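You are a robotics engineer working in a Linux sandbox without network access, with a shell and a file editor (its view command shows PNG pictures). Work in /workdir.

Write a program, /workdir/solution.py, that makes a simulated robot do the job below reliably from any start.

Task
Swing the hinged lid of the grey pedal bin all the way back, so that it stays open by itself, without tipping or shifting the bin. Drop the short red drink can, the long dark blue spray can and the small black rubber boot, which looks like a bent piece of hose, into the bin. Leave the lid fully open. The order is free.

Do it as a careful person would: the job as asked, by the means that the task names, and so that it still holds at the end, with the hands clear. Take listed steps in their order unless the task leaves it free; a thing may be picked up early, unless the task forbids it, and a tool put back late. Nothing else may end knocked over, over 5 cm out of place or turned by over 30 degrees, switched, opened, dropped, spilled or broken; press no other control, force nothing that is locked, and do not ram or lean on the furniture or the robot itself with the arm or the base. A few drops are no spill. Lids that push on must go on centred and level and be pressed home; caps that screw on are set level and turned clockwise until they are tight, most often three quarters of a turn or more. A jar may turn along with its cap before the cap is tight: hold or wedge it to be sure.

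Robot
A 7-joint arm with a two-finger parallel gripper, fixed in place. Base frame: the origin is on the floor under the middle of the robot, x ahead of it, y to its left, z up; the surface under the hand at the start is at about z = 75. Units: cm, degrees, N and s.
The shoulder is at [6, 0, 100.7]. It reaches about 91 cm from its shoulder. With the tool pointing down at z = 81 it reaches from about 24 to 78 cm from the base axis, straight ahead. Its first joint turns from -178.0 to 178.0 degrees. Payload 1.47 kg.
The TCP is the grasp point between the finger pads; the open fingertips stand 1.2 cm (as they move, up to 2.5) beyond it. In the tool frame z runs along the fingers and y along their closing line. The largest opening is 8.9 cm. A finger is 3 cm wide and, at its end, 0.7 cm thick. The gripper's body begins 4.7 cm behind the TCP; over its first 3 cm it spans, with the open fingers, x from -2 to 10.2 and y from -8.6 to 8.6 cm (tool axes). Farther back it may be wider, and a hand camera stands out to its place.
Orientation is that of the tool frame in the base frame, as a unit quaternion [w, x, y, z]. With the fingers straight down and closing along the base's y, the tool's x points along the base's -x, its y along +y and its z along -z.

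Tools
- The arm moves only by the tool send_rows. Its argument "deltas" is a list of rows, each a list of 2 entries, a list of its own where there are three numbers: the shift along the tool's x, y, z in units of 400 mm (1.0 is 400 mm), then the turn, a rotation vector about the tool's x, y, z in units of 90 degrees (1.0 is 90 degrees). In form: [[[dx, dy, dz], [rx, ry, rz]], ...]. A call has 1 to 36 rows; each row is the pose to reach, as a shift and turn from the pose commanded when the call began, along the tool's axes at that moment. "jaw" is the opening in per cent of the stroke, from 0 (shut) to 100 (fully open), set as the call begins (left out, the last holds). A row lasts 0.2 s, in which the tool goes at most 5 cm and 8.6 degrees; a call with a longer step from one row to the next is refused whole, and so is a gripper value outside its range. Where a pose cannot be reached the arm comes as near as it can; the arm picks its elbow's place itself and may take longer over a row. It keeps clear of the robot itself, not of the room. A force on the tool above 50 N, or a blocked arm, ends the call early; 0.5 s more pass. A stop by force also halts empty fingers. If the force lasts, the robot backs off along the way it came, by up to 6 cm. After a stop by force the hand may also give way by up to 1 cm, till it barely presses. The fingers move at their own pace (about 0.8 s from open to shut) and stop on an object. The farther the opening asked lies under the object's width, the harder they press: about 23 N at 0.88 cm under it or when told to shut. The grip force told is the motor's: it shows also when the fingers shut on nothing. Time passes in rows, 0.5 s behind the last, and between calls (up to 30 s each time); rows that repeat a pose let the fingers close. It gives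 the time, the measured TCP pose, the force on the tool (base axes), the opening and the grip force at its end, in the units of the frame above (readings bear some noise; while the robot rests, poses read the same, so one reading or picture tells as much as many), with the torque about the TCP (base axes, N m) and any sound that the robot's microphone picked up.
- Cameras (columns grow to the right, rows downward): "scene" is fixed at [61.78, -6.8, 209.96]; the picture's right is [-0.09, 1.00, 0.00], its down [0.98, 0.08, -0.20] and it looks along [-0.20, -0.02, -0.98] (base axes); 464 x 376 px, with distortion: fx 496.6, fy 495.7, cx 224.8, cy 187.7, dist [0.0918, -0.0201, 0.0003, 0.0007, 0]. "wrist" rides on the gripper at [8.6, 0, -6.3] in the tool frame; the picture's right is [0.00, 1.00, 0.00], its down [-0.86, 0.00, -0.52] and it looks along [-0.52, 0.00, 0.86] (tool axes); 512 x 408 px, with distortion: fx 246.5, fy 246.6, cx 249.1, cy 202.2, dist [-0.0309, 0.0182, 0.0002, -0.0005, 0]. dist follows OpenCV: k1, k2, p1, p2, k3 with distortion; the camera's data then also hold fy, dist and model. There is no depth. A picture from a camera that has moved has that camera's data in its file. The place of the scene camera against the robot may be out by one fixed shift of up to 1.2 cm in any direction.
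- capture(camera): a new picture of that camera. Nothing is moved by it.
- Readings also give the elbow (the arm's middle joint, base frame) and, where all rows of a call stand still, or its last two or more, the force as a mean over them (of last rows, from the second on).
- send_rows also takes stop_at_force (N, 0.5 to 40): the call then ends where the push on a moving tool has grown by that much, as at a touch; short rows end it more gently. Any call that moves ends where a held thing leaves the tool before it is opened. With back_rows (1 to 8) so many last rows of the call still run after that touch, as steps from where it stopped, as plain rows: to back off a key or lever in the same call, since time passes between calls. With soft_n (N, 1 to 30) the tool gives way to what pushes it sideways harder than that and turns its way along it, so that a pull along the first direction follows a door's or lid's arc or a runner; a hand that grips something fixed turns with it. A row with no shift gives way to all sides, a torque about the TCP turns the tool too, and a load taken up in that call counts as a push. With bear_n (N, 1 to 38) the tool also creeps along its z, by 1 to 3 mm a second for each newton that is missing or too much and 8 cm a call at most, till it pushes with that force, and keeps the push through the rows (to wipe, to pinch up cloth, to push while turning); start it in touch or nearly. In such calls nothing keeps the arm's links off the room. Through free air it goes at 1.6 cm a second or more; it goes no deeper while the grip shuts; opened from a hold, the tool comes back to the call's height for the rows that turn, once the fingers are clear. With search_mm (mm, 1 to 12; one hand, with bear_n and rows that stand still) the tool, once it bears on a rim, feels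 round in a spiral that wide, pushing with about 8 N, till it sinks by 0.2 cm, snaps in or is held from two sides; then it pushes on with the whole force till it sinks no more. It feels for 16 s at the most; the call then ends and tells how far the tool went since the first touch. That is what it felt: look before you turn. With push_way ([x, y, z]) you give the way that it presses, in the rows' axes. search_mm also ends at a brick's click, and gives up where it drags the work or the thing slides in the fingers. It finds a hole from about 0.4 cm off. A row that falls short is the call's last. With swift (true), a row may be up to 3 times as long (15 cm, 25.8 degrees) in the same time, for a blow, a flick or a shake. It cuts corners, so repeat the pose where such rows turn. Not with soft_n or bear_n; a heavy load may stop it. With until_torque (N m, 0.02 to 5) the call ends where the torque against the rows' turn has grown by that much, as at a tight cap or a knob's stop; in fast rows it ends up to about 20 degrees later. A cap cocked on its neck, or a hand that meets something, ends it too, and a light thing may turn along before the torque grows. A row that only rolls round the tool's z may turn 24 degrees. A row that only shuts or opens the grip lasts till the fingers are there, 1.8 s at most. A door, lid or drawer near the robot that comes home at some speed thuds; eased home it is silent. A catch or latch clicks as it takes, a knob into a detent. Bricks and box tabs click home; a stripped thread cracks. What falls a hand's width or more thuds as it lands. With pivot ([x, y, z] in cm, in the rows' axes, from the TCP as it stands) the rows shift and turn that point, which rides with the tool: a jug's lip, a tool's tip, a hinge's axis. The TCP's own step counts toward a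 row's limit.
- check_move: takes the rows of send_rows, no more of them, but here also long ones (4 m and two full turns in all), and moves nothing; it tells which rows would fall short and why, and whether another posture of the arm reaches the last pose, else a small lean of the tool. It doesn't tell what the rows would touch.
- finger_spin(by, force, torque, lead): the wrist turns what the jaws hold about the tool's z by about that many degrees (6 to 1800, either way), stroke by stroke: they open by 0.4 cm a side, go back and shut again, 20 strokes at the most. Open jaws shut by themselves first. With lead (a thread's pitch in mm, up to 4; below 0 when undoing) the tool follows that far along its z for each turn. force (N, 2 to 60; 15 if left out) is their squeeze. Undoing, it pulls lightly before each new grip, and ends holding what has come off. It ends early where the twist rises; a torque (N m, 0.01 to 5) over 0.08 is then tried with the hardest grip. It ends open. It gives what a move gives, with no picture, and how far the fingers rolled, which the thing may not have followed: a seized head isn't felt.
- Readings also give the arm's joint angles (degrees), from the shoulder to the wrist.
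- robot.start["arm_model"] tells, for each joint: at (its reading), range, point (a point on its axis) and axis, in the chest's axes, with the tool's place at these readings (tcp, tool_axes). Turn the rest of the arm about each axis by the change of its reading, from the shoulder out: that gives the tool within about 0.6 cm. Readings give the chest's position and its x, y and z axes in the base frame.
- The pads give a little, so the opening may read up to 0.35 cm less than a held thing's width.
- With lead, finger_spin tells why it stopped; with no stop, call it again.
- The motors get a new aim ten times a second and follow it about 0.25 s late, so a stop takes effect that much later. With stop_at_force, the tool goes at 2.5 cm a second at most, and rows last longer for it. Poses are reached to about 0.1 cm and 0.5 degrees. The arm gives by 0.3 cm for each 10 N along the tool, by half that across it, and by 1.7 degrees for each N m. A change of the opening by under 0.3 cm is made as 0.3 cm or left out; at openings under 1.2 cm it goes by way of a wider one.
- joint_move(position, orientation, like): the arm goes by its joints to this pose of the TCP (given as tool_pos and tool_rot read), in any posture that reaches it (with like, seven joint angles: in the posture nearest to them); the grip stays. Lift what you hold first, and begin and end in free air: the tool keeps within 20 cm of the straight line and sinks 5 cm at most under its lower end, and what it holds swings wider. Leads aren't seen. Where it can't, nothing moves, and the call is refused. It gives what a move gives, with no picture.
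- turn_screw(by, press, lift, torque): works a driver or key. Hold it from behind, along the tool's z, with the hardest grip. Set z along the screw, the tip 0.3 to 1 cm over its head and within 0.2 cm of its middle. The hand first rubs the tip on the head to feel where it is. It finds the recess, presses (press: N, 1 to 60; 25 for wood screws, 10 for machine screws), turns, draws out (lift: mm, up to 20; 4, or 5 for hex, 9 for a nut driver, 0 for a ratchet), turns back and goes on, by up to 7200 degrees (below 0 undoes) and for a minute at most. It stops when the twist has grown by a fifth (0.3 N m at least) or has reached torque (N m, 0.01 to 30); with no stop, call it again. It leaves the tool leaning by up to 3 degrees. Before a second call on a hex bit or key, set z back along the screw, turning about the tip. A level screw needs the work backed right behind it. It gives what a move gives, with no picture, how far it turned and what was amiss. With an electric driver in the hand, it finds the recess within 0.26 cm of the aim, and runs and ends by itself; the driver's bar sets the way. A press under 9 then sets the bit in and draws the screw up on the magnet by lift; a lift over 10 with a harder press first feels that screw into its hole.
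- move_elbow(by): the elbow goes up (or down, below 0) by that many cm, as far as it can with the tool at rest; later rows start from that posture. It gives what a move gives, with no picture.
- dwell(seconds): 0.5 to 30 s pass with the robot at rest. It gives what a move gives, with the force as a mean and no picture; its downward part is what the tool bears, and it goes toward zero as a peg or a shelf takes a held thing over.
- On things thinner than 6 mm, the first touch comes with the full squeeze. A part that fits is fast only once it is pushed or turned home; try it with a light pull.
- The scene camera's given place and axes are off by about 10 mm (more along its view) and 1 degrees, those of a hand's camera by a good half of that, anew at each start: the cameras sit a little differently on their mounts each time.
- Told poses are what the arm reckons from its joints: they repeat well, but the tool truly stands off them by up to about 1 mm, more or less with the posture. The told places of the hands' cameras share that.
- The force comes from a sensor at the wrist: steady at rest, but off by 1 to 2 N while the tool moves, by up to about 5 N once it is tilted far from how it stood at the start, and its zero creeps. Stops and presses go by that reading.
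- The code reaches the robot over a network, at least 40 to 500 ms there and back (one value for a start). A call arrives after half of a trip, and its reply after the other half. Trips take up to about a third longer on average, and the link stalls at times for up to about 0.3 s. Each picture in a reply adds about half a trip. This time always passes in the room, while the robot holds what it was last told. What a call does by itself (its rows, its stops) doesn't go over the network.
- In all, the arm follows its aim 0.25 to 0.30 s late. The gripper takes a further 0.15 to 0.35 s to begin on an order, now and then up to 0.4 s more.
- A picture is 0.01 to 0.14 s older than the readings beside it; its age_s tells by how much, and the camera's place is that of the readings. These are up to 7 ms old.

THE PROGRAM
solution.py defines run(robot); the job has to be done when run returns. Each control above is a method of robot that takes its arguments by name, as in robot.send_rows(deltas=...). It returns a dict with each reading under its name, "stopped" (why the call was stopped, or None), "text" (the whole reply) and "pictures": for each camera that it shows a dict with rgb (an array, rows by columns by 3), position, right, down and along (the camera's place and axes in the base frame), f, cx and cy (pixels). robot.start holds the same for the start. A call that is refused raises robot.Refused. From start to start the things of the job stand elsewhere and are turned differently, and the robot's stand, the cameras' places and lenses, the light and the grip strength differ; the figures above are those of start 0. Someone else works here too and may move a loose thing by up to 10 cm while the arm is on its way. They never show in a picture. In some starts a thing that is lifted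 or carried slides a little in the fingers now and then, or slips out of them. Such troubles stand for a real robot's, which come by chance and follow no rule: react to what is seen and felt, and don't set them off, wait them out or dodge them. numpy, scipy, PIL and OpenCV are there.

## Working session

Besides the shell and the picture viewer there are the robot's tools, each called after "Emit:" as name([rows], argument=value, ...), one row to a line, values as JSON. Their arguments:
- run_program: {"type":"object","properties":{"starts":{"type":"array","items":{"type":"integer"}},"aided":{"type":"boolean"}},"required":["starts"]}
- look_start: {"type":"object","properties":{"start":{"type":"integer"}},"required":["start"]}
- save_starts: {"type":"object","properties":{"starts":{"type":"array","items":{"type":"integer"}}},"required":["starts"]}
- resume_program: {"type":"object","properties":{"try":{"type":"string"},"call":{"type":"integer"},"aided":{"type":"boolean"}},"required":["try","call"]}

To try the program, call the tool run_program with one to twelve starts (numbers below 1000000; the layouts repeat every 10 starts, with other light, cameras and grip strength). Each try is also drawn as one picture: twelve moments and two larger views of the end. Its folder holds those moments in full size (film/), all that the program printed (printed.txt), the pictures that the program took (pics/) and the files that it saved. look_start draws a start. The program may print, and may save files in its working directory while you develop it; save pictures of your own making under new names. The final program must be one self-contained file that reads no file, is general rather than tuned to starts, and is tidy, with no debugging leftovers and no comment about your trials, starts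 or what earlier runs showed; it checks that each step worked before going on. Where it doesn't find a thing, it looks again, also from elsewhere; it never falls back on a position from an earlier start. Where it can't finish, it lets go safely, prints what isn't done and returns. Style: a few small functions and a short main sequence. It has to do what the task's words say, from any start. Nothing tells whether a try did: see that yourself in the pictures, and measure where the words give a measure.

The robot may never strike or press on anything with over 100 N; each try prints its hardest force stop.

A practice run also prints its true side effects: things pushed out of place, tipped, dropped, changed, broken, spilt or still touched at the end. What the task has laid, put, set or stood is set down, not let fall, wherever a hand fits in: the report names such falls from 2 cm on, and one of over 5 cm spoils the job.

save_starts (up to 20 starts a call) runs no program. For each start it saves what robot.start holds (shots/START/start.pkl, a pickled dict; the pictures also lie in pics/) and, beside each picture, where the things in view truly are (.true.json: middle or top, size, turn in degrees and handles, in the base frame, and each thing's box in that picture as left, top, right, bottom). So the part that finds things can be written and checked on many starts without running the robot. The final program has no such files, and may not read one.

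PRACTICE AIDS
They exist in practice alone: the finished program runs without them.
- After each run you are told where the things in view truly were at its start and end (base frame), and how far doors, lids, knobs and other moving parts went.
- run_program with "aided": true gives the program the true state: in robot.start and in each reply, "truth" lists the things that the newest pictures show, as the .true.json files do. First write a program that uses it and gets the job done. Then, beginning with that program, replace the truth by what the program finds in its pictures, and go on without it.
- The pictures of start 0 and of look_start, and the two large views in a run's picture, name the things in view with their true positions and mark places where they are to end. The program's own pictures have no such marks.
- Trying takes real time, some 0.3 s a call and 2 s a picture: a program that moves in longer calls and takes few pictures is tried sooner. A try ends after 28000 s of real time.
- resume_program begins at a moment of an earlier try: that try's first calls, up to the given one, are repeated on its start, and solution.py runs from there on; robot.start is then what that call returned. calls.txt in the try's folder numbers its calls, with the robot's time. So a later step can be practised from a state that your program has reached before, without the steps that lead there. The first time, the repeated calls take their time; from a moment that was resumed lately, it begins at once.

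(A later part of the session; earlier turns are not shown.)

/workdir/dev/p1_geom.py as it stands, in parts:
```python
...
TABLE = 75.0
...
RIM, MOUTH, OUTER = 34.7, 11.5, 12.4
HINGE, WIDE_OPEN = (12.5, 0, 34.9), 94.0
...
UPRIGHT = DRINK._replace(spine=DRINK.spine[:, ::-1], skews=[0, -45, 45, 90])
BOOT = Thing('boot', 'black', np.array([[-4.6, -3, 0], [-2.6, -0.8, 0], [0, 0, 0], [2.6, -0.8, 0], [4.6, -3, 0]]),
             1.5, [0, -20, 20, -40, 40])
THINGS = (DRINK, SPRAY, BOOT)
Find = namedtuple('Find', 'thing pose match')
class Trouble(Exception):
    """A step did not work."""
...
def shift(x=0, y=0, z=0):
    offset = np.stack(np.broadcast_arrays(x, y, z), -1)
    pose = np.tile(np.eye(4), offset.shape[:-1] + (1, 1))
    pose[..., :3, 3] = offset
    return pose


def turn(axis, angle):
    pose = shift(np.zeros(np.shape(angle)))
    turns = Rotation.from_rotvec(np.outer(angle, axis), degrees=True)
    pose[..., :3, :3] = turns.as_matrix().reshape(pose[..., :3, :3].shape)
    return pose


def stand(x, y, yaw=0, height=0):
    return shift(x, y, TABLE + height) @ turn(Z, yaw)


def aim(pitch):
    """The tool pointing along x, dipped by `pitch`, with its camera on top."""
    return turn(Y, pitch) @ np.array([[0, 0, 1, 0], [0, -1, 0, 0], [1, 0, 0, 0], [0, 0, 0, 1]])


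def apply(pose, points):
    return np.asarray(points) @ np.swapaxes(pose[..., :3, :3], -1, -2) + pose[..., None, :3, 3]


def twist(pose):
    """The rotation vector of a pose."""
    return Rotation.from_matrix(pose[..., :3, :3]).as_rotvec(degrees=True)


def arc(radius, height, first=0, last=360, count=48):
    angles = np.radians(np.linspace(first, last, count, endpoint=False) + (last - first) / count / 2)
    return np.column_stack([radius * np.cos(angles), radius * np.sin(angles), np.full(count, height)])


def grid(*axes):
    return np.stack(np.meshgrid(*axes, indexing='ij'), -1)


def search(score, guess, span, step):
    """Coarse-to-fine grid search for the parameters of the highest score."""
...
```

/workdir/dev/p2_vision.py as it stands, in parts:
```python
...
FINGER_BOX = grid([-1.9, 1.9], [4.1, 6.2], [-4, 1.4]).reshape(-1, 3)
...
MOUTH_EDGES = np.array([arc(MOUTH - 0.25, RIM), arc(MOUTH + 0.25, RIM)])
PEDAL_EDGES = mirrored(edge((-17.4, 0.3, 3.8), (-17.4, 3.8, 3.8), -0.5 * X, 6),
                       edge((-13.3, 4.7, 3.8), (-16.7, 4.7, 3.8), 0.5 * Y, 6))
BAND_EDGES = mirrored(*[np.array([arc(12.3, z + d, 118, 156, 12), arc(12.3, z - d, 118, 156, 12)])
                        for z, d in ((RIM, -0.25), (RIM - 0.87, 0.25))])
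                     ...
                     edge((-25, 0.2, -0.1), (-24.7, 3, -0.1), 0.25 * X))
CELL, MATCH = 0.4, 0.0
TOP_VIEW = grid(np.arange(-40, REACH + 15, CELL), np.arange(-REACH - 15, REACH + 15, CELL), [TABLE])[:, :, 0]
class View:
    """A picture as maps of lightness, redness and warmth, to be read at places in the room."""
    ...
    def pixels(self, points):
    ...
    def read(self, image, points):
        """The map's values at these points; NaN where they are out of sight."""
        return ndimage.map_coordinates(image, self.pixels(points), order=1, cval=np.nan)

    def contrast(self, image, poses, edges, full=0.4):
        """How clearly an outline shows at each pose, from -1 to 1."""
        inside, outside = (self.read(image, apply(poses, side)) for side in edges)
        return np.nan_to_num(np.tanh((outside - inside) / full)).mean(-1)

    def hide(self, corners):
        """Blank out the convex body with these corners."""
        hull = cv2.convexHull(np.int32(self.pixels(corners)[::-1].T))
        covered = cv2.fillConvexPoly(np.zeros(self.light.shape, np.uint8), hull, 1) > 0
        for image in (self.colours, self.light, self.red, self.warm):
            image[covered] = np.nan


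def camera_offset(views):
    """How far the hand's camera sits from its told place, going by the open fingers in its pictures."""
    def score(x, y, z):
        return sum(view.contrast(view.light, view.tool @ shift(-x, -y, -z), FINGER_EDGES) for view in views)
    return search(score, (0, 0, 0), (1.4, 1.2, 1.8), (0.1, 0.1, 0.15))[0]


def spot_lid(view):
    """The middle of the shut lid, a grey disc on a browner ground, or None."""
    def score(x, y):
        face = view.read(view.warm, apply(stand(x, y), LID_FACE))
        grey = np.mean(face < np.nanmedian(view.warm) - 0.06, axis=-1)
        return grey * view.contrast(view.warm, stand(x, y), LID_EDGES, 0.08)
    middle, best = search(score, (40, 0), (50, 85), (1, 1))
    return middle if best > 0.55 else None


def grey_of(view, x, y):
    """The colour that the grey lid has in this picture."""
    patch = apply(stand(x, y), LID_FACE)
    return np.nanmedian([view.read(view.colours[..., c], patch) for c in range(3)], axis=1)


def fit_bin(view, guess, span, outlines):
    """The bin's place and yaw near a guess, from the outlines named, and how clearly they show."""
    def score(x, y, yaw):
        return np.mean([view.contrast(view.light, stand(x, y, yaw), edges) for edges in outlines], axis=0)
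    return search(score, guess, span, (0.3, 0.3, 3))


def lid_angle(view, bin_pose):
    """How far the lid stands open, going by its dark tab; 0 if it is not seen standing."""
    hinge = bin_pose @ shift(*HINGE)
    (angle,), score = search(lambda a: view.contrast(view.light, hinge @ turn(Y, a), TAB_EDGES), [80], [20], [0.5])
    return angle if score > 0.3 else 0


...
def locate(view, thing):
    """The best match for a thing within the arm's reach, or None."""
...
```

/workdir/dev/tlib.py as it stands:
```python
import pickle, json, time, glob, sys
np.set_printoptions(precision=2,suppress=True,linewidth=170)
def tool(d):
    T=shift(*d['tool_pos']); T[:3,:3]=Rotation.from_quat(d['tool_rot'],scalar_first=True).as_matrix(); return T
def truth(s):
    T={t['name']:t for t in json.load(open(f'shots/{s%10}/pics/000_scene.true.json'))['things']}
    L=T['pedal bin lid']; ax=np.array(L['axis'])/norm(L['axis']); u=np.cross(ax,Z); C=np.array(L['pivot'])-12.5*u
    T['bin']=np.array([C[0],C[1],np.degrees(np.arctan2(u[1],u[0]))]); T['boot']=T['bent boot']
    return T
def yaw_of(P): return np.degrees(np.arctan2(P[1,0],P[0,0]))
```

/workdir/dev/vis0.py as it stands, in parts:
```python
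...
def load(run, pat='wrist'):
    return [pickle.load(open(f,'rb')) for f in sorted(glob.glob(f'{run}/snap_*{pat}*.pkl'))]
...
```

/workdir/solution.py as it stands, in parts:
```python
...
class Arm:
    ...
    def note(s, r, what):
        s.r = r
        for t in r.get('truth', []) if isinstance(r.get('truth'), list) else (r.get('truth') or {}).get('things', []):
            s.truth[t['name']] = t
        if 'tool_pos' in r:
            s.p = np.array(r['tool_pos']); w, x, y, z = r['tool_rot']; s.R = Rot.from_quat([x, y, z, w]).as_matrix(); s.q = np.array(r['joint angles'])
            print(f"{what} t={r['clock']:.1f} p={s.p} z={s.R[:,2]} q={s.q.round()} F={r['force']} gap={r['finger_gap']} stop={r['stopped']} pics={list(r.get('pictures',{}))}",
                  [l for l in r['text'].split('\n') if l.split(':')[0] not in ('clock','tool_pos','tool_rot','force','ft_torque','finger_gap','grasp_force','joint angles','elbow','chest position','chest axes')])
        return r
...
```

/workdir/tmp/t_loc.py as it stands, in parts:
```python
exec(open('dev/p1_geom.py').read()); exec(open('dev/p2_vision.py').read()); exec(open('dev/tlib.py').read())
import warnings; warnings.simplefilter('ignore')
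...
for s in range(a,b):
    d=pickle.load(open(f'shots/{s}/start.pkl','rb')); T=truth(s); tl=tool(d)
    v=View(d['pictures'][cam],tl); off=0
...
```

```bash
cd /workdir && sed -i 's/^CELL, MATCH = 0.4, 0.0/CELL, MATCH = 0.4, 0.53/' dev/p2_vision.py && python3 - <<'EOF'
v=open('dev/p2_vision.py').read()
v=v.replace("return middle if best > 0.55 else None","return middle if best > 0.66 else None")
a=v.index('def fit_bin'); b=v.index('def lid_angle')
v=v[:a]+'''def fit_bin(view, edges, guess, span):
    """The bin's pose near a guess, going by one of its outlines, and how clearly that shows."""
    def score(x, y, yaw):
        return view.contrast(view.light, guess @ shift(x, y) @ turn(Z, yaw), edges)
    (x, y, yaw), clarity = search(score, (0, 0, 0), span, (0.3, 0.3, 3))
    return guess @ shift(x, y) @ turn(Z, yaw), clarity


'''+v[b:]
v+='''

def tall_red(view):
    """Where a top view shows something red that is too tall and wide for the drink can, and what is in sight."""
    low, high = (view.read(view.red, TOP_VIEW[::5, ::5] + height * Z) for height in (3, 11))
    labels = ndimage.label((low > 0.3) & (high > 0.3), np.ones((3, 3)))[0]
    return (labels > 0) & (np.bincount(labels.ravel())[labels] > 18), np.isfinite(low + high)
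'''
open('dev/p2_vision.py','w').write(v)
EOF
cat > dev/p3_motion.py <<'EOF'


# ---------------------------------------------------------------- planning

# Each joint's offset from the one before with the arm stretched upward, its axis and the range to plan in.
OFFSETS = [(6, 0, 100.7), (0, 0, 0), (0, 0, 29.3), (5.25, 0, 0), (-7.75, 0, 34.25), (0, 0, 0), (-7.6, 0, 9.7)]
AXES = np.array([Z, Y, Z, Y, Z, Y, Z])
LOWEST, HIGHEST = np.array([[-170, -110, -170, 36, -170, -90, -170], [170, 110, 170, 168, 170, 165, 170]])
SHOULDER, FLANGE = shift(*OFFSETS[0][:2]), shift(z=14.98) @ turn(Z, 180)
MAST = (-9, 16)

# Spheres that cover the arm: link (7 is the tool), place in that link's frame, radius.
BODY = np.array([(1, 0, 6.5, 10, 5.5), (1, 0, 0, 14, 5.5), (1, 0, 0, 21, 5.3), (2, 5.25, 1, 0, 5.5), (3, 0, -7, 0, 5.2),
                 (3, -6.25, -7, 7.7, 5.2), (3, -7.75, 0, 9.7, 5), (3, -7.75, 0, 14.7, 4.8), (4, 0, -0.5, -14.5, 4.6),
                 (4, 0, -6, -7.5, 4.2), (4, 0, -5.5, 0, 5), (5, 0, 1, 0, 5), (5, -7.6, 0, -0.5, 4.6),
                 (5, -7.6, 0, 5.5, 4.3), (7, 0, 0, -14.2, 4.3), (7, 8.6, 0, -6.3, 2.5), (7, 5.4, 0, -9.2, 2)]
                + [(7, x, side * y, z, radius) for side in (-1, 1) for x, y, z, radius in
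                   ((0, 2, -8.5, 4), (0, 6.5, -6.2, 2.3), (0, 5, -2, 1.7), (-0.8, 4.8, 0.5, 0.8), (0.8, 4.8, 0.5, 0.8))])
FINGERTIPS = np.array([(x, side * y, z) for x in (-1.5, 1.5) for side in (-1, 1) for y, z in ((5.2, 1.2), (4, 2), (2.2, 2.5))])
RANDOM = np.random.default_rng(0)


def links(postures):
    """The frames of the seven links and of the tool."""
    frames = [np.eye(4)]
    for offset, axis, angle in zip(OFFSETS, AXES, np.moveaxis(postures, -1, 0)):
        frames.append(frames[-1] @ shift(*offset) @ turn(axis, angle))
    return np.stack(frames[1:] + [frames[-1] @ FLANGE], -3)


def solve(poses, postures, rounds):
    """Move each posture toward its pose with the least joint motion; also tells which ones get there."""
    for _ in range(rounds):
        frames = links(postures)
        tool, axes = frames[:, 7], np.einsum('njab,jb->nja', frames[:, :7, :3, :3], AXES)
        error = np.hstack([(poses - tool)[:, :3, 3] / 30, np.radians(twist(poses @ inv(tool)))])
        jacobian = np.dstack([np.cross(axes, (tool[:, None] - frames[:, :7])[..., :3, 3]) / 30, axes])
        size = norm(error, axis=1, keepdims=True)
        push = np.linalg.solve(jacobian.swapaxes(1, 2) @ jacobian + 1e-3 * np.eye(6), (error / np.maximum(1, size / 0.3))[..., None])
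        postures = np.clip(postures + np.degrees(jacobian @ push)[..., 0], LOWEST, HIGHEST)
    return postures, size[:, 0] < 0.003


def bearing(pose):
    """The direction from the shoulder to a pose."""
    x, y = np.moveaxis((pose - SHOULDER)[..., :2, 3], -1, 0)
    return np.degrees(np.arctan2(y, x))


def seeds(poses, swivel):
    """Rough postures for these poses, with the elbow swung aside by `swivel`."""
    postures = np.tile([0.0, -15, swivel, 100, 0, 60, 0], (len(poses), 1))
    postures[:, 0] = bearing(poses) - swivel
    postures[:, 6] = twist(inv(links(postures)[:, 7]) @ poses)[:, 2]
    return postures


def beads(thing, pose):
    """Closely spaced points along a thing's spine."""
    return apply(pose, np.linspace(thing.spine[:-1], thing.spine[1:], 2 + np.ptp(thing.spine).astype(int) // 4).reshape(-1, 3))


class Room:
    """What is known of the surroundings, and how clear of them the arm stays."""

    def __init__(self):
        self.bin, self.lid = None, 0
        self.finds, self.held = {}, None
        self.tall = np.zeros(TOP_VIEW[::5, ::5].shape[:2], bool)

    def obstacles(self):
        """Points on the surfaces of all that stands on the table, and of the robot's mast."""
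        parts = [arc(3.5, z, count=8) + (*MAST, 0) for z in range(75, 170, 3)]
        parts += [TOP_VIEW[::5, ::5][self.tall] + z * Z for z in (4, 8, 12)]
        for thing, pose, _ in self.finds.values():
            parts += [beads(thing, pose) + thing.radius * way for way in (X, -X, Y, -Y, Z)]
        if self.bin is not None:
            wall = [arc(radius, z) for radius in (MOUTH, OUTER) for z in np.linspace(0, RIM, 18)]
            lid = [arc(radius, z) - HINGE[0] * X for radius in np.linspace(2, OUTER, 6) for z in (0, 3)]
            parts += [apply(self.bin, np.vstack([*wall, *PEDAL_EDGES])),
                      apply(self.bin @ shift(*HINGE) @ turn(Y, self.lid), np.vstack(lid))]
        return KDTree(np.vstack(parts))

    def gaps(self, postures):
        """The free space round each sphere of the arm and of what it holds."""
        spheres = BODY
        if self.held:
            thing, pose, _ = self.held
            spheres = np.vstack([BODY, [(7, *bead, thing.radius + 0.5) for bead in beads(thing, pose)]])
        frames = links(postures)[..., spheres[:, 0].astype(int), :3, :]
        points = np.sum(frames[..., :3] * spheres[:, None, 1:4], -1) + frames[..., 3]
        distance = self.obstacles().query(points, distance_upper_bound=12)[0]
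        return np.minimum(distance, points[..., 2] - TABLE) - spheres[:, 4]


def crowding(gaps, margin):
    return np.sum(np.maximum(margin - gaps, 0) ** 2, -1)


def plan(room, now, paths, penalties=0, least=0):
    """The best of several tool paths that the arm can follow with a gap of `least`, and the posture to begin it in."""
    starts = [np.tile(now, (len(paths), 1))] + [seeds(paths[:, 0], swivel) for swivel in (-50, -20, 20, 50)]
    costs = np.tile(penalties + np.zeros(len(paths)), len(starts))
    paths = np.tile(paths, (len(starts), 1, 1, 1))
    track = [solve(paths[:, 0], np.vstack(starts), 25)]
    for poses in paths.swapaxes(0, 1)[1:]:
        track.append(solve(poses, track[-1][0], 4))
    postures, reached = (np.stack(part, 1) for part in zip(*track))
    gaps = room.gaps(postures)
    strain = np.maximum(LOWEST + 12 - postures, postures - HIGHEST + 12)
    costs += (crowding(gaps, 4) + crowding(-strain, 0) / 20).max(1) + norm(postures[:, 0] - now, axis=1) / 25
    costs[~reached.all(1) | (gaps.min((1, 2)) < least)] = np.inf
    if np.isinf(costs.min()):
        raise Trouble('the arm cannot get there freely')
    return paths[costs.argmin()], postures[costs.argmin(), 0]


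def route(room, start, goal):
    """The corners of a short and free way between two postures, found by narrowing down random detours."""
    def along(corners, count):
        return np.concatenate(np.linspace(corners[..., :-1, :], corners[..., 1:, :], count, axis=-2).swapaxes(0, -3), -2)

    def cost(ways):
        postures = along(ways, 12)
        steps = norm(np.diff(links(postures)[..., 7, :3, 3], axis=1), axis=-1) + norm(np.diff(postures, axis=1), axis=-1) / 4
        return np.sum(steps * (1 + crowding(room.gaps(postures[:, 1:]), 6) / 4), 1)

    way = np.array([start, goal])
    gaps = room.gaps(along(way, 40))
    if np.all(gaps > np.minimum(gaps[[0, -1]].min(0) - 0.5, 5)):
        return way
    way = np.linspace(start, goal, 4)
    for spread in np.geomspace(30, 3, 10):
        ways = np.tile(way, (120, 1, 1))
        ways[:, 1:3] = np.clip(way[1:3] + spread * RANDOM.normal(size=(120, 2, 7)), LOWEST, HIGHEST)
        way = ways[cost(ways).argsort()[:8]].mean(0)
    if np.any(room.gaps(along(way, 30)) < np.minimum(gaps[[0, -1]].min(0) - 0.5, 1.5)):
        raise Trouble('found no free way')
    return way
EOF
cat > dev/p4_job.py <<'EOF'


# ---------------------------------------------------------------- moving

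class Arm:
    """The robot's controls and latest readings. A move that is refused or stopped raises Trouble."""

    def __init__(self, robot):
        self.robot, self.offset, self.grey = robot, 0, 0
        self.note(robot.start)

    def note(self, reply):
        self.tool = shift(*reply['tool_pos'])
        self.tool[:3, :3] = Rotation.from_quat(np.roll(reply['tool_rot'], -1)).as_matrix()
        self.posture, self.force = np.array(reply['joint angles']), np.array(reply['force'])
        self.gap = reply['finger_gap']

    def call(self, control, **arguments):
        try:
            reply = getattr(self.robot, control)(**arguments)
        except self.robot.Refused as refusal:
            raise Trouble(f'refused: {refusal}') from None
        self.note(reply)
        if reply['stopped']:
            raise Trouble(f"stopped: {reply['stopped']}")

    def follow(self, poses, **options):
        """Take the tool through these poses in straight lines."""
        rows = [np.zeros((2, 3))]
        for pose in inv(self.tool) @ poses:
            row = np.array([pose[:3, 3], twist(pose)])
            count = int(max(norm(row - rows[-1], axis=1) / (3, 7))) + 1
            rows.extend(np.linspace(rows[-1], row, count + 1)[1:])
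        self.call('send_rows', deltas=(np.array(rows[1:]) / [[40], [90]]).tolist(), **options)
        if norm((self.tool - poses[-1])[:3, 3]) > 1:
            raise Trouble('the hand fell short')

    def jaw(self, percent):
        self.follow([self.tool] * 7, jaw=percent)

    def travel(self, room, goal):
        """Go to a posture by a free way, in moves that are short enough to stay on it."""
        corners = route(room, self.posture, goal)
        for start, end in zip(corners, corners[1:]):
            for posture in np.linspace(start, end, int(np.abs(end - start).max() / 45) + 2)[1:]:
                tool = links(posture)[7]
                self.call('joint_move', position=tool[:3, 3].tolist(), like=posture.tolist(),
                          orientation=np.roll(Rotation.from_matrix(tool[:3, :3]).as_quat(), 1).tolist())
                if room.held and self.gap < EMPTY:
                    raise Trouble('it slipped out of the fingers')

    def go(self, room, pose):
        self.travel(room, plan(room, self.posture, pose[None, None], least=2)[1])

    def look(self):
        """A picture from the hand, with the open fingers blanked out."""
        view = View(self.robot.capture(camera='wrist')['pictures']['wrist'], self.tool, self.offset, self.grey)
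        for side in (-1, 1):
            view.hide(apply(self.tool, FINGER_BOX * [1, side, 1]))
        return view

    def calibrate(self):
        pictures = [self.robot.start['pictures']['wrist'], self.robot.capture(camera='wrist')['pictures']['wrist']]
        self.offset = camera_offset([View(pictures[0], Arm(self.robot).tool), View(pictures[1], self.tool)])


# ---------------------------------------------------------------- the lid

def outlook(direction, pitch):
    """A high pose near the robot from which the hand's camera overlooks the table."""
    return SHOULDER @ turn(Z, direction) @ shift(36, 0, 126) @ aim(pitch)


def find_bin(arm, room):
    """Find the shut bin and which way it faces; its lid also gives the camera's white balance."""
    middle = spot_lid(View(arm.robot.capture(camera='scene')['pictures']['scene'], arm.tool))
    directions = [0, -40, -80, 40, 80]
    if middle is not None:
        room.bin = stand(*middle, bearing(stand(*middle)))
        directions.insert(0, bearing(room.bin))
    for direction in directions:
        arm.go(room, outlook(direction, 36))
        arm.calibrate()
        view = arm.look()
        middle = spot_lid(view)
        if middle is not None:
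            room.bin, clarity = fit_bin(view, PEDAL_EDGES, stand(*middle, bearing(stand(*middle))), (0.6, 0.6, 90))
            if clarity > 0.4:
                arm.grey = arm.grey + grey_of(view, *middle)
                return
    raise Trouble('the bin was not found')


def hook(room, angle, reach):
    """The pose in which the shut fingers' upper edge lies under the lid at this angle, `reach` from its hinge."""
    tip = shift(HINGE[0] - reach * np.cos(np.radians(angle)), 0, HINGE[2] + reach * np.sin(np.radians(angle)))
    return room.bin @ tip @ aim(np.interp(angle, (0, 90), (10, 0))) @ shift(-1.4, 0, -2.5)


def swing(room):
    """The hand's way in under the lid's tab and up round the hinge, until the lid stands upright."""
    angles = np.r_[-5, -5, -5, np.arange(-4, 89, 4), 90]
    return hook(room, angles, np.r_[31, 28, np.interp(angles[2:], (8, 20), (25.6, 24.5))])


def ease_back(arm, room):
    """Nudge the upright lid on until its stop is felt."""
    def push():
        arm.call('dwell', seconds=0.5)
        return -arm.force @ room.bin[:3, 0]
    free = push()
    for _ in range(32):
        arm.follow([arm.tool @ shift(z=0.08)])
        if push() > free + 1.5:
            return True
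    return False


def check_lid(arm, room):
    """Look at the lid from the front, with the hand well clear of the bin."""
    arm.go(room, room.bin @ shift(-14, 0, 59) @ aim(20))
    view = arm.look()
    pose, clarity = fit_bin(view, MOUTH_EDGES, room.bin, (11, 11, 0))
    if clarity > 0.6:
        room.bin = pose
    room.lid = WIDE_OPEN if clarity > 0.6 and lid_angle(view, room.bin) > 88 else 0
    if not room.lid:
        raise Trouble('the lid does not stand open')


def open_lid(arm, room):
    find_bin(arm, room)
    arm.travel(room, plan(room, arm.posture, swing(room)[None], least=-np.inf)[1])
    room.bin, clarity = fit_bin(arm.look(), BAND_EDGES, room.bin, (2.1, 2.1, 0))
    if clarity < 0.5:
        raise Trouble('the rim is not where it was seen')
    path = swing(room)
    arm.jaw(0)
    arm.follow(path[:3], stop_at_force=3)
    arm.follow(path[3:])
    room.lid = WIDE_OPEN
    felt = ease_back(arm, room)
    arm.follow([arm.tool @ shift(z=-15)])
    arm.jaw(100)
    check_lid(arm, room)
    if not felt:
        print("The lid's stop was not felt.")


# ---------------------------------------------------------------- the things

EMPTY = 1.0
BIN_BODY = np.vstack([arc(OUTER + 0.7, 0), arc(OUTER + 0.7, RIM + 1)])


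def look_at_table(arm, room):
    """Note the things and the tall clutter in sight, and return the things found by name."""
    view = arm.look()
    for body in (apply(room.bin, BIN_BODY), apply(room.bin, PEDAL_EDGES[1]),
                 apply(room.bin @ shift(*HINGE) @ turn(Y, room.lid) @ shift(-HINGE[0]), arc(OUTER + 2, 0))):
        view.hide(body)
    tall, seen = tall_red(view)
    room.tall[seen] = tall[seen]
    finds = {thing.name: find for thing in THINGS if (find := locate(view, thing))}
    room.finds.update(finds)
    return finds


def survey(arm, room, thing):
    """Look for a thing on the table, all round the bin if need be."""
    known = room.finds.pop(thing.name, None)
    directions = [bearing(known.pose)] if known else []
    for direction in directions + [bearing(room.bin) + side for side in (45, 75, 20, -15, -50)]:
        arm.go(room, outlook(direction, 48))
        if thing.name in look_at_table(arm, room):
            return
    raise Trouble('not found on the table')


def grips(find):
    """Paths down to all sound grips on a thing, and a penalty for each."""
    thing = find.thing
    flip, skew, roll, dip = grid((0, 180), thing.skews, (0, -12, 12, -25, 25), (0, 12, 24, 35)).reshape(-1, 4).T
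    poses = find.pose @ turn(Z, flip + skew) @ turn(X, roll) @ aim(90 - dip)
    short = np.maximum((TABLE + 0.35 - apply(poses, FINGERTIPS)[..., 2].min(1)) / -poses[:, 2, 2], 0.5)
    paths = poses[:, None] @ shift(z=-short[:, None] - [13, 10, 6.5, 3, 0])
    return paths[short < 1.8], (np.abs(skew) / 6 + np.abs(roll) / 3 + dip / 8)[short < 1.8]


def pick_up(arm, room, thing):
    """Close in on a thing, looking again after each move, then grip it and lift it."""
    survey(arm, room, thing)
    for _ in range(6):
        find = room.finds.pop(thing.name)
        path, posture = plan(room, arm.posture, *grips(find))
        if np.abs(posture - arm.posture).max() < 6:
            break
        arm.travel(room, posture)
        if thing.name not in look_at_table(arm, room):
            raise Trouble('no longer where it was seen')
    else:
        raise Trouble('it does not lie still')
    arm.follow(path[:2])
    arm.follow(path[2:], stop_at_force=5)
    arm.look()
    arm.jaw(0)
    if abs(arm.gap - 2 * thing.radius) > 1.3:
        raise Trouble('the grip missed')
    room.held = find._replace(pose=inv(arm.tool) @ find.pose)
    arm.follow(path[::-1])


def drops(room):
    """Paths that lower the held thing into the middle of the bin's mouth, and a penalty for each."""
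    thing, held, _ = room.held
    yaw, pitch, depth = grid((0, -20, 20, -40, 40), (0, 15, 30, 45, 60), (1, 4, 7)).reshape(-1, 3).T
    poses = turn(Z, yaw) @ aim(pitch)
    spine = apply(poses @ held, thing.spine)
    low, high = spine.min(1), spine.max(1)
    x, y, _ = -(low + high).T / 2
    z = RIM - depth + thing.radius - low[:, 2]
    paths = room.bin @ shift(x[:, None], y[:, None], z[:, None] + np.outer(depth + 6, [1, 0.7, 0.35, 0])) @ poses[:, None]
    return paths, norm((high - low)[:, :2], axis=1) ** 2 / 10 - depth


def drop_in(arm, room):
    """Carry the held thing over the bin, lower it into the mouth and let go."""
    path, posture = plan(room, arm.posture, *drops(room), least=1)
    arm.travel(room, posture)
    arm.look()
    arm.follow(path, stop_at_force=4)
    arm.look()
    if arm.gap < EMPTY:
        raise Trouble('it slipped out of the fingers')
    arm.jaw(100)
    room.held = None
    arm.look()
    arm.follow(path[::-1])


def recover(arm, room):
    """Draw the hand back from whatever went wrong, letting go unless it carries something."""
    if arm.gap < EMPTY:
        room.held = None
    if not room.held:
        arm.jaw(100)
    if room.gaps(arm.posture).min() < 4:
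        arm.follow([arm.tool @ shift(z=-10)])


def run(robot):
    arm, room = Arm(robot), Room()
    left = list(THINGS)
    for _ in range(14):
        try:
            if not room.lid:
                open_lid(arm, room)
            elif room.held:
                drop_in(arm, room)
                left.pop(0)
            elif left:
                pick_up(arm, room, left[0])
            else:
                check_lid(arm, room)
                return
        except Trouble as trouble:
            print(trouble)
            recover(arm, room)
EOF
cat > dev/debug.py <<'EOF'


# ---------------------------------------------------------------- DEBUG (development only)
import pickle, time, sys
np.set_printoptions(precision=2, suppress=True, linewidth=200)
_S = {'n': 0, 'truth': {}}
_KNOWN = ('clock','tool_pos','tool_rot','force','ft_torque','finger_gap','grasp_force','joint angles','elbow','chest position','chest axes')
class _Spy:
    def __init__(s, robot): s._r = robot; s.start = robot.start; s.Refused = robot.Refused
    def __getattr__(s, name):
        def f(**kw):
            try: r = getattr(s._r, name)(**kw)
            except s.Refused as e:
                print('   REFUSED', name, kw, e); raise
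            tr = r.get('truth'); tr = tr if isinstance(tr, list) else []
            for t in tr: _S['truth'][t['name']] = t
            if name == 'capture':
                _S['n'] += 1; arm = _S['arm']; fr = sys._getframe(2).f_code.co_name
                pickle.dump({'pic': r['pictures'][kw['camera']], 'truth': tr, 'tool': arm.tool, 'offset': arm.offset, 'grey': arm.grey, 'gap': arm.gap,
                             'bin': _S['room'].bin, 'held': _S['room'].held and _S['room'].held.pose}, open(f"snap_{_S['n']:02d}_{kw['camera']}_{fr}.pkl", 'wb'))
                print(f"   cap {_S['n']} {kw['camera']} {fr}", [(t['name'][:5], t['centre'], t.get('now', t.get('yaw')), t.get('tilt')) for t in tr])
            else:
                extra = [l for l in r['text'].split('\n') if l.split(':')[0] not in _KNOWN and l.strip()]
                q = np.array(r['joint angles'])
                dev = f" dq={np.abs(q - kw['like']).max():.1f}" if 'like' in kw else ''
                if not (name == 'dwell' or (name == 'send_rows' and len(kw['deltas']) == 1)) or extra:
                    print(f"   {name[:5]} t={r['clock']:.1f} p={np.array(r['tool_pos']).round(1)} q={q.round().astype(int)}{dev} F={r['force']} T={r['ft_torque']} gap={r['finger_gap']} stop={r['stopped']}", extra or '')
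                elif name == 'dwell': print('   dwell', r['tool_pos'], r['force'])
            return r
        return f
def _wrap(name, show):
    f = globals()[name]
    def g(*a, **k):
        t0 = time.process_time(); r = f(*a, **k); print(f' {name} {time.process_time() - t0:.1f}s', show(r, *a)); return r
    globals()[name] = g
def _p(P): return np.r_[P[:3, 3], np.degrees(np.arctan2(P[1, 0], P[0, 0]))].round(2)
_wrap('locate', lambda r, v, t: (t.name, r and (_p(r.pose), round(float(r.match), 2), 'UP' if r.thing is UPRIGHT else '')))
_wrap('fit_bin', lambda r, *a: (_p(r[0]), round(float(r[1]), 2)))
_wrap('lid_angle', lambda r, *a: r)
_wrap('spot_lid', lambda r, *a: r)
_wrap('camera_offset', lambda r, *a: r)
_wrap('plan', lambda r, room, *a: (r[0][-1][:3, 3], 'z', r[0][-1][:3, 2], 'x', r[0][-1][:3, 0], r[1].round()))
_wrap('route', lambda r, room, *a: (len(r), 'gap', room.gaps(np.concatenate([np.linspace(a, b, 20) for a, b in zip(r, r[1:])])).min().round(1)))
_run, _ai, _ri = run, Arm.__init__, Room.__init__
def _a(s, robot): _ai(s, robot); _S.setdefault('arm', s)
def _r(s): _ri(s); _S['room'] = s
Arm.__init__, Room.__init__ = _a, _r
def run(robot):
    _run(_Spy(robot))
EOF
cat > dev/build.sh <<'EOF'
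#!/bin/sh
cd /workdir
cat dev/p1_geom.py dev/p2_vision.py dev/p3_motion.py dev/p4_job.py > tmp/clean.py
if [ "$1" = debug ]; then cat tmp/clean.py dev/debug.py > solution.py; else cp tmp/clean.py solution.py; fi
python3 -c "import solution"; rm -rf __pycache__
EOF
chmod +x dev/build.sh; dev/build.sh debug
cat > tmp/t_plan.py <<'EOF'
exec(open('tmp/clean.py').read()); exec(open('dev/tlib.py').read())
def rep(tag,room,a,b):
    t0=time.time()
    try: w=route(room,a,b)
    except Trouble as e: print('   ',tag,'FAIL',e); return
    P=np.concatenate([np.linspace(x,y,20) for x,y in zip(w,w[1:])]); tc=links(P)[:,7,:3,3]
    print(f'    {tag} n={len(w)} gap={room.gaps(P).min():.1f} len={norm(np.diff(tc,axis=0),axis=1).sum():.0f}/{norm(tc[0]-tc[-1]):.0f} zmax={tc[:,2].max():.0f} t={time.time()-t0:.1f} q={b.round().astype(int)}')
for s in map(int,sys.argv[1:]):
    d=pickle.load(open(f'shots/{s}/start.pkl','rb')); T=truth(s); q=np.array(d['joint angles']); print(s,T['bin'], norm(links(q)[7]-tool(d)).round(2))
    room=Room(); room.bin=stand(*T['bin'])
    def go(tag,pose):
        global q
        g=plan(room,q,pose[None,None],least=2)[1]; rep(tag,room,q,g); q=g
    def track(path):
        global q
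        for p in path: q=solve(p[None],q[None],6)[0][0]
    go('look',outlook(bearing(room.bin),36))
    path,g=plan(room,q,swing(room)[None],least=-np.inf); rep('hook',room,q,g); q=g; track(path); track(path[-1]@shift(z=np.array([-4,-8,-12,-14.]))); room.lid=94
    go('check',room.bin @ shift(-14, 0, 59) @ aim(20))
    for th in THINGS:
        t=T[th.name]; room.finds[th.name]=Find(th,stand(*t['centre'][:2],t['yaw']-(13 if th is BOOT else 0),th.radius),1)
    for th in THINGS:
        f=room.finds.pop(th.name); go('survey',outlook(bearing(f.pose),48)); t0=time.time()
        path,g=plan(room,q,*grips(f)); print('  ',th.name,f'{time.time()-t0:.1f}s','z',path[-1][:3,2],'x',path[-1][:3,0],'rel',(inv(f.pose)@path[-1])[:3,1:].T.ravel()); rep('hover',room,q,g); q=g
        track(path); print('     grasp gap',room.gaps(q).min().round(1),q.round()); room.held=f._replace(pose=inv(path[-1])@f.pose); track(path[::-1])
        path,g=plan(room,q,*drops(room),least=1); rep('carry',room,q,g); q=g; track(path); L=inv(room.bin)@path[-1]
        print('     drop gap',room.gaps(q).min().round(1),L[:3,3],'z',L[:3,2],'axis',(L@room.held.pose)[:3,0]); room.held=None; track(path[::-1])
EOF
(python3 tmp/t_plan.py 0 4 > tmp/l1.txt 2>&1 &  python3 tmp/t_plan.py 6 9 > tmp/l2.txt 2>&1; wait); cat tmp/l1.txt tmp/l2.txt
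```

```text
0 [ 60. -25.   0.] 0.05
    look n=2 gap=2.9 len=12/11 zmax=127 t=0.0 q=[  4 -58 -14 135 -32  51  24]
    hook n=2 gap=2.9 len=28/22 zmax=126 t=0.0 q=[ 16 -83 -83 162 -59   7 -23]
    check n=2 gap=25.1 len=10/10 zmax=134 t=0.0 q=[ 40 -61 -45 116 -38  40  -3]
    survey n=2 gap=25.1 len=39/38 zmax=134 t=0.0 q=[ 42 -49 -11 124 -19  63  15]
   drink can 0.2s z [ 0.  0. -1.] x [0.28 0.96 0.  ] rel [ 0.  -1.   0.   0.   0.  -1.   0.   0.   0.5]
    hover n=2 gap=15.4 len=35/34 zmax=126 t=0.0 q=[ 61 -20 -41 141 -15  56 -43]
     grasp gap 2.5 [ 68.   4. -48. 149.   6.  29. -60.]
    carry n=4 gap=6.4 len=58/51 zmax=123 t=1.8 q=[ 57 -26 -72 101 -11  44 -18]
     drop gap 4.4 [-0.35  0.   36.  ] z [ 0.71  0.   -0.71] axis [0.71 0.   0.71]
    survey n=2 gap=10.0 len=43/41 zmax=126 t=0.0 q=[ 52 -51 -16 124 -27  66  22]
   spray can 0.1s z [ 0.  0. -1.] x [0.29 0.96 0.  ] rel [-0.  -1.   0.   0.  -0.  -1.  -0.   0.   0.5]
    hover n=2 gap=6.3 len=48/44 zmax=126 t=0.0 q=[  2  35  22  79 -13  68 -48]
     grasp gap 2.0 [  3.  44.  19.  86. -17.  52. -45.]
    carry n=4 gap=6.3 len=66/58 zmax=129 t=1.8 q=[-13 -14  -7 119  33  -1 -34]
     drop gap 4.2 [-0.45  0.17 40.29] z [ 0.91 -0.33 -0.26] axis [ 0.24 -0.09  0.97]
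    survey n=4 gap=3.3 len=42/38 zmax=128 t=1.0 q=[ -3 -48   8 125  13  62 -10]
   boot 0.1s z [-0.09  0.19 -0.98] x [-0.41  0.89  0.21] rel [ 0.   -1.    0.    0.21 -0.   -0.98 -0.34  0.    1.61]
    hover n=2 gap=3.3 len=39/38 zmax=126 t=0.0 q=[  -9   11   15  113   10   60 -114]
     grasp gap 1.7 [  -6.   23.   15.  121.    9.   40. -113.]
    carry n=4 gap=6.2 len=53/45 zmax=122 t=3.0 q=[-34  -8  -8 112  80  59 -99]
     drop gap 3.3 [-2.52  1.22 39.72] z [ 0.91  0.33 -0.26] axis [0.43 0.16 0.89]
4 [ 28.26 -56.56 -45.  ] 0.02
    look n=4 gap=5.0 len=45/39 zmax=126 t=0.6 q=[-98 -58  14 135  32  51 -24]
    hook n=4 gap=-1.7 len=71/22 zmax=126 t=1.3 q=[ -28  -68  -55  160   63    0 -113]
    check n=4 gap=2.7 len=19/10 zmax=137 t=0.8 q=[-94 -28   2 113  61  52 -67]
    survey n=4 gap=2.7 len=35/33 zmax=134 t=0.7 q=[-91 -57  23 122  45  77 -35]
   drink can 0.1s z [-0. -0. -1.] x [-0.36 -0.93  0.  ] rel [ 0.  -1.   0.   0.  -0.  -1.  -0.   0.   0.5]
    hover n=2 gap=3.0 len=37/36 zmax=126 t=0.0 q=[-135  -53   83  118   54   79   39]
     grasp gap 2.4 [-141.  -59.  100.  124.   68.   66.   33.]
    carry n=4 gap=6.0 len=53/45 zmax=122 t=1.1 q=[-161  -36   73   99   39   48   -7]
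     drop gap 4.4 [-0.27  0.23 36.  ] z [ 0.54 -0.45 -0.71] axis [ 0.54 -0.45  0.71]
    survey n=2 gap=9.0 len=30/30 zmax=126 t=0.0 q=[-105  -57   23  122   45   77  -35]
   spray can 0.1s z [ 0.41 -0.4  -0.82] x [ 0.59 -0.57  0.57] rel [ 0.    1.    0.   -0.57  0.   -0.82  0.32 -0.    0.46]
    hover n=4 gap=2.7 len=65/50 zmax=126 t=1.1 q=[-11  40 -43  99  64  25 -47]
     grasp gap 1.6 [-23.  63. -35.  74.  68.  25. -45.]
    carry n=4 gap=2.7 len=71/45 zmax=132 t=1.4 q=[  6   3 -58 115  57 -41 -47]
     drop gap 2.5 [-0.43  0.36 41.69] z [ 0.77 -0.64  0.  ] axis [-0.44  0.37 -0.82]
    survey n=2 gap=6.3 len=47/45 zmax=128 t=0.0 q=[  48  -28  -32   91  143  -76 -149]
   boot 0.1s z [-0.03  0.21 -0.98] x [-0.14  0.97  0.21] rel [ 0.   -1.    0.    0.21 -0.   -0.98 -0.34  0.    1.61]
    hover n=2 gap=14.4 len=96/44 zmax=141 t=0.0 q=[   3   50  -51   68   45   88 -143]
     grasp gap 1.7 [   8.   56.  -47.   81.   50.   73. -148.]
    carry n=4 gap=6.3 len=61/57 zmax=122 t=1.5 q=[ -38   17  -66   93   89   98 -102]
     drop gap 3.3 [-2.78  0.73 39.72] z [ 0.74  0.62 -0.26] axis [0.35 0.29 0.89]
6 [ 60. -15.   0.] 0.03
    look n=2 gap=3.8 len=14/13 zmax=126 t=0.0 q=[ 14 -58 -14 135 -32  51  24]
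Traceback (most recent call last):
  File "/workdir/tmp/t_plan.py", line 18, in <module>
    path,g=plan(room,q,swing(room)[None],least=-np.inf); rep('hook',room,q,g); q=g; track(path); track(path[-1]@shift(z=np.array([-4,-8,-12,-14.]))); room.lid=94
           ~~~~^^^^^^^^^^^^^^^^^^^^^^^^^^^^^^^^^^^^^^^^
  File "<string>", line 368, in plan
Trouble: the arm cannot get there freely
```

```bash
cd /workdir && cat > tmp/t_mast.py <<'EOF'
exec(open('tmp/clean.py').read()); exec(open('dev/tlib.py').read())
ims=[]
for s in (0,1,2,3,6,7,9,10,11,12,13,16):
    d=pickle.load(open(f'shots/{s}/start.pkl','rb')); v=View(d['pictures']['scene'],tool(d)); im=v.lens['rgb'].copy()
    for z in (75,90,105,120,135):
        for y,x in v.pixels(arc(3.5,z,count=16)+(*MAST,0)).T: cv2.circle(im,(int(x),int(y)),1,(0,255,0),-1)
    for y,x in v.pixels(arc(6.3,74,count=24)+(6,0,0)).T: cv2.circle(im,(int(x),int(y)),1,(255,0,0),-1)
    ims.append(cv2.resize(im,(464,376)))
cv2.imwrite('tmp/o.png',np.vstack([np.hstack(ims[i:i+4]) for i in (0,4,8)])[...,::-1])
EOF
python3 tmp/t_mast.py
```

```text
(no output)
```

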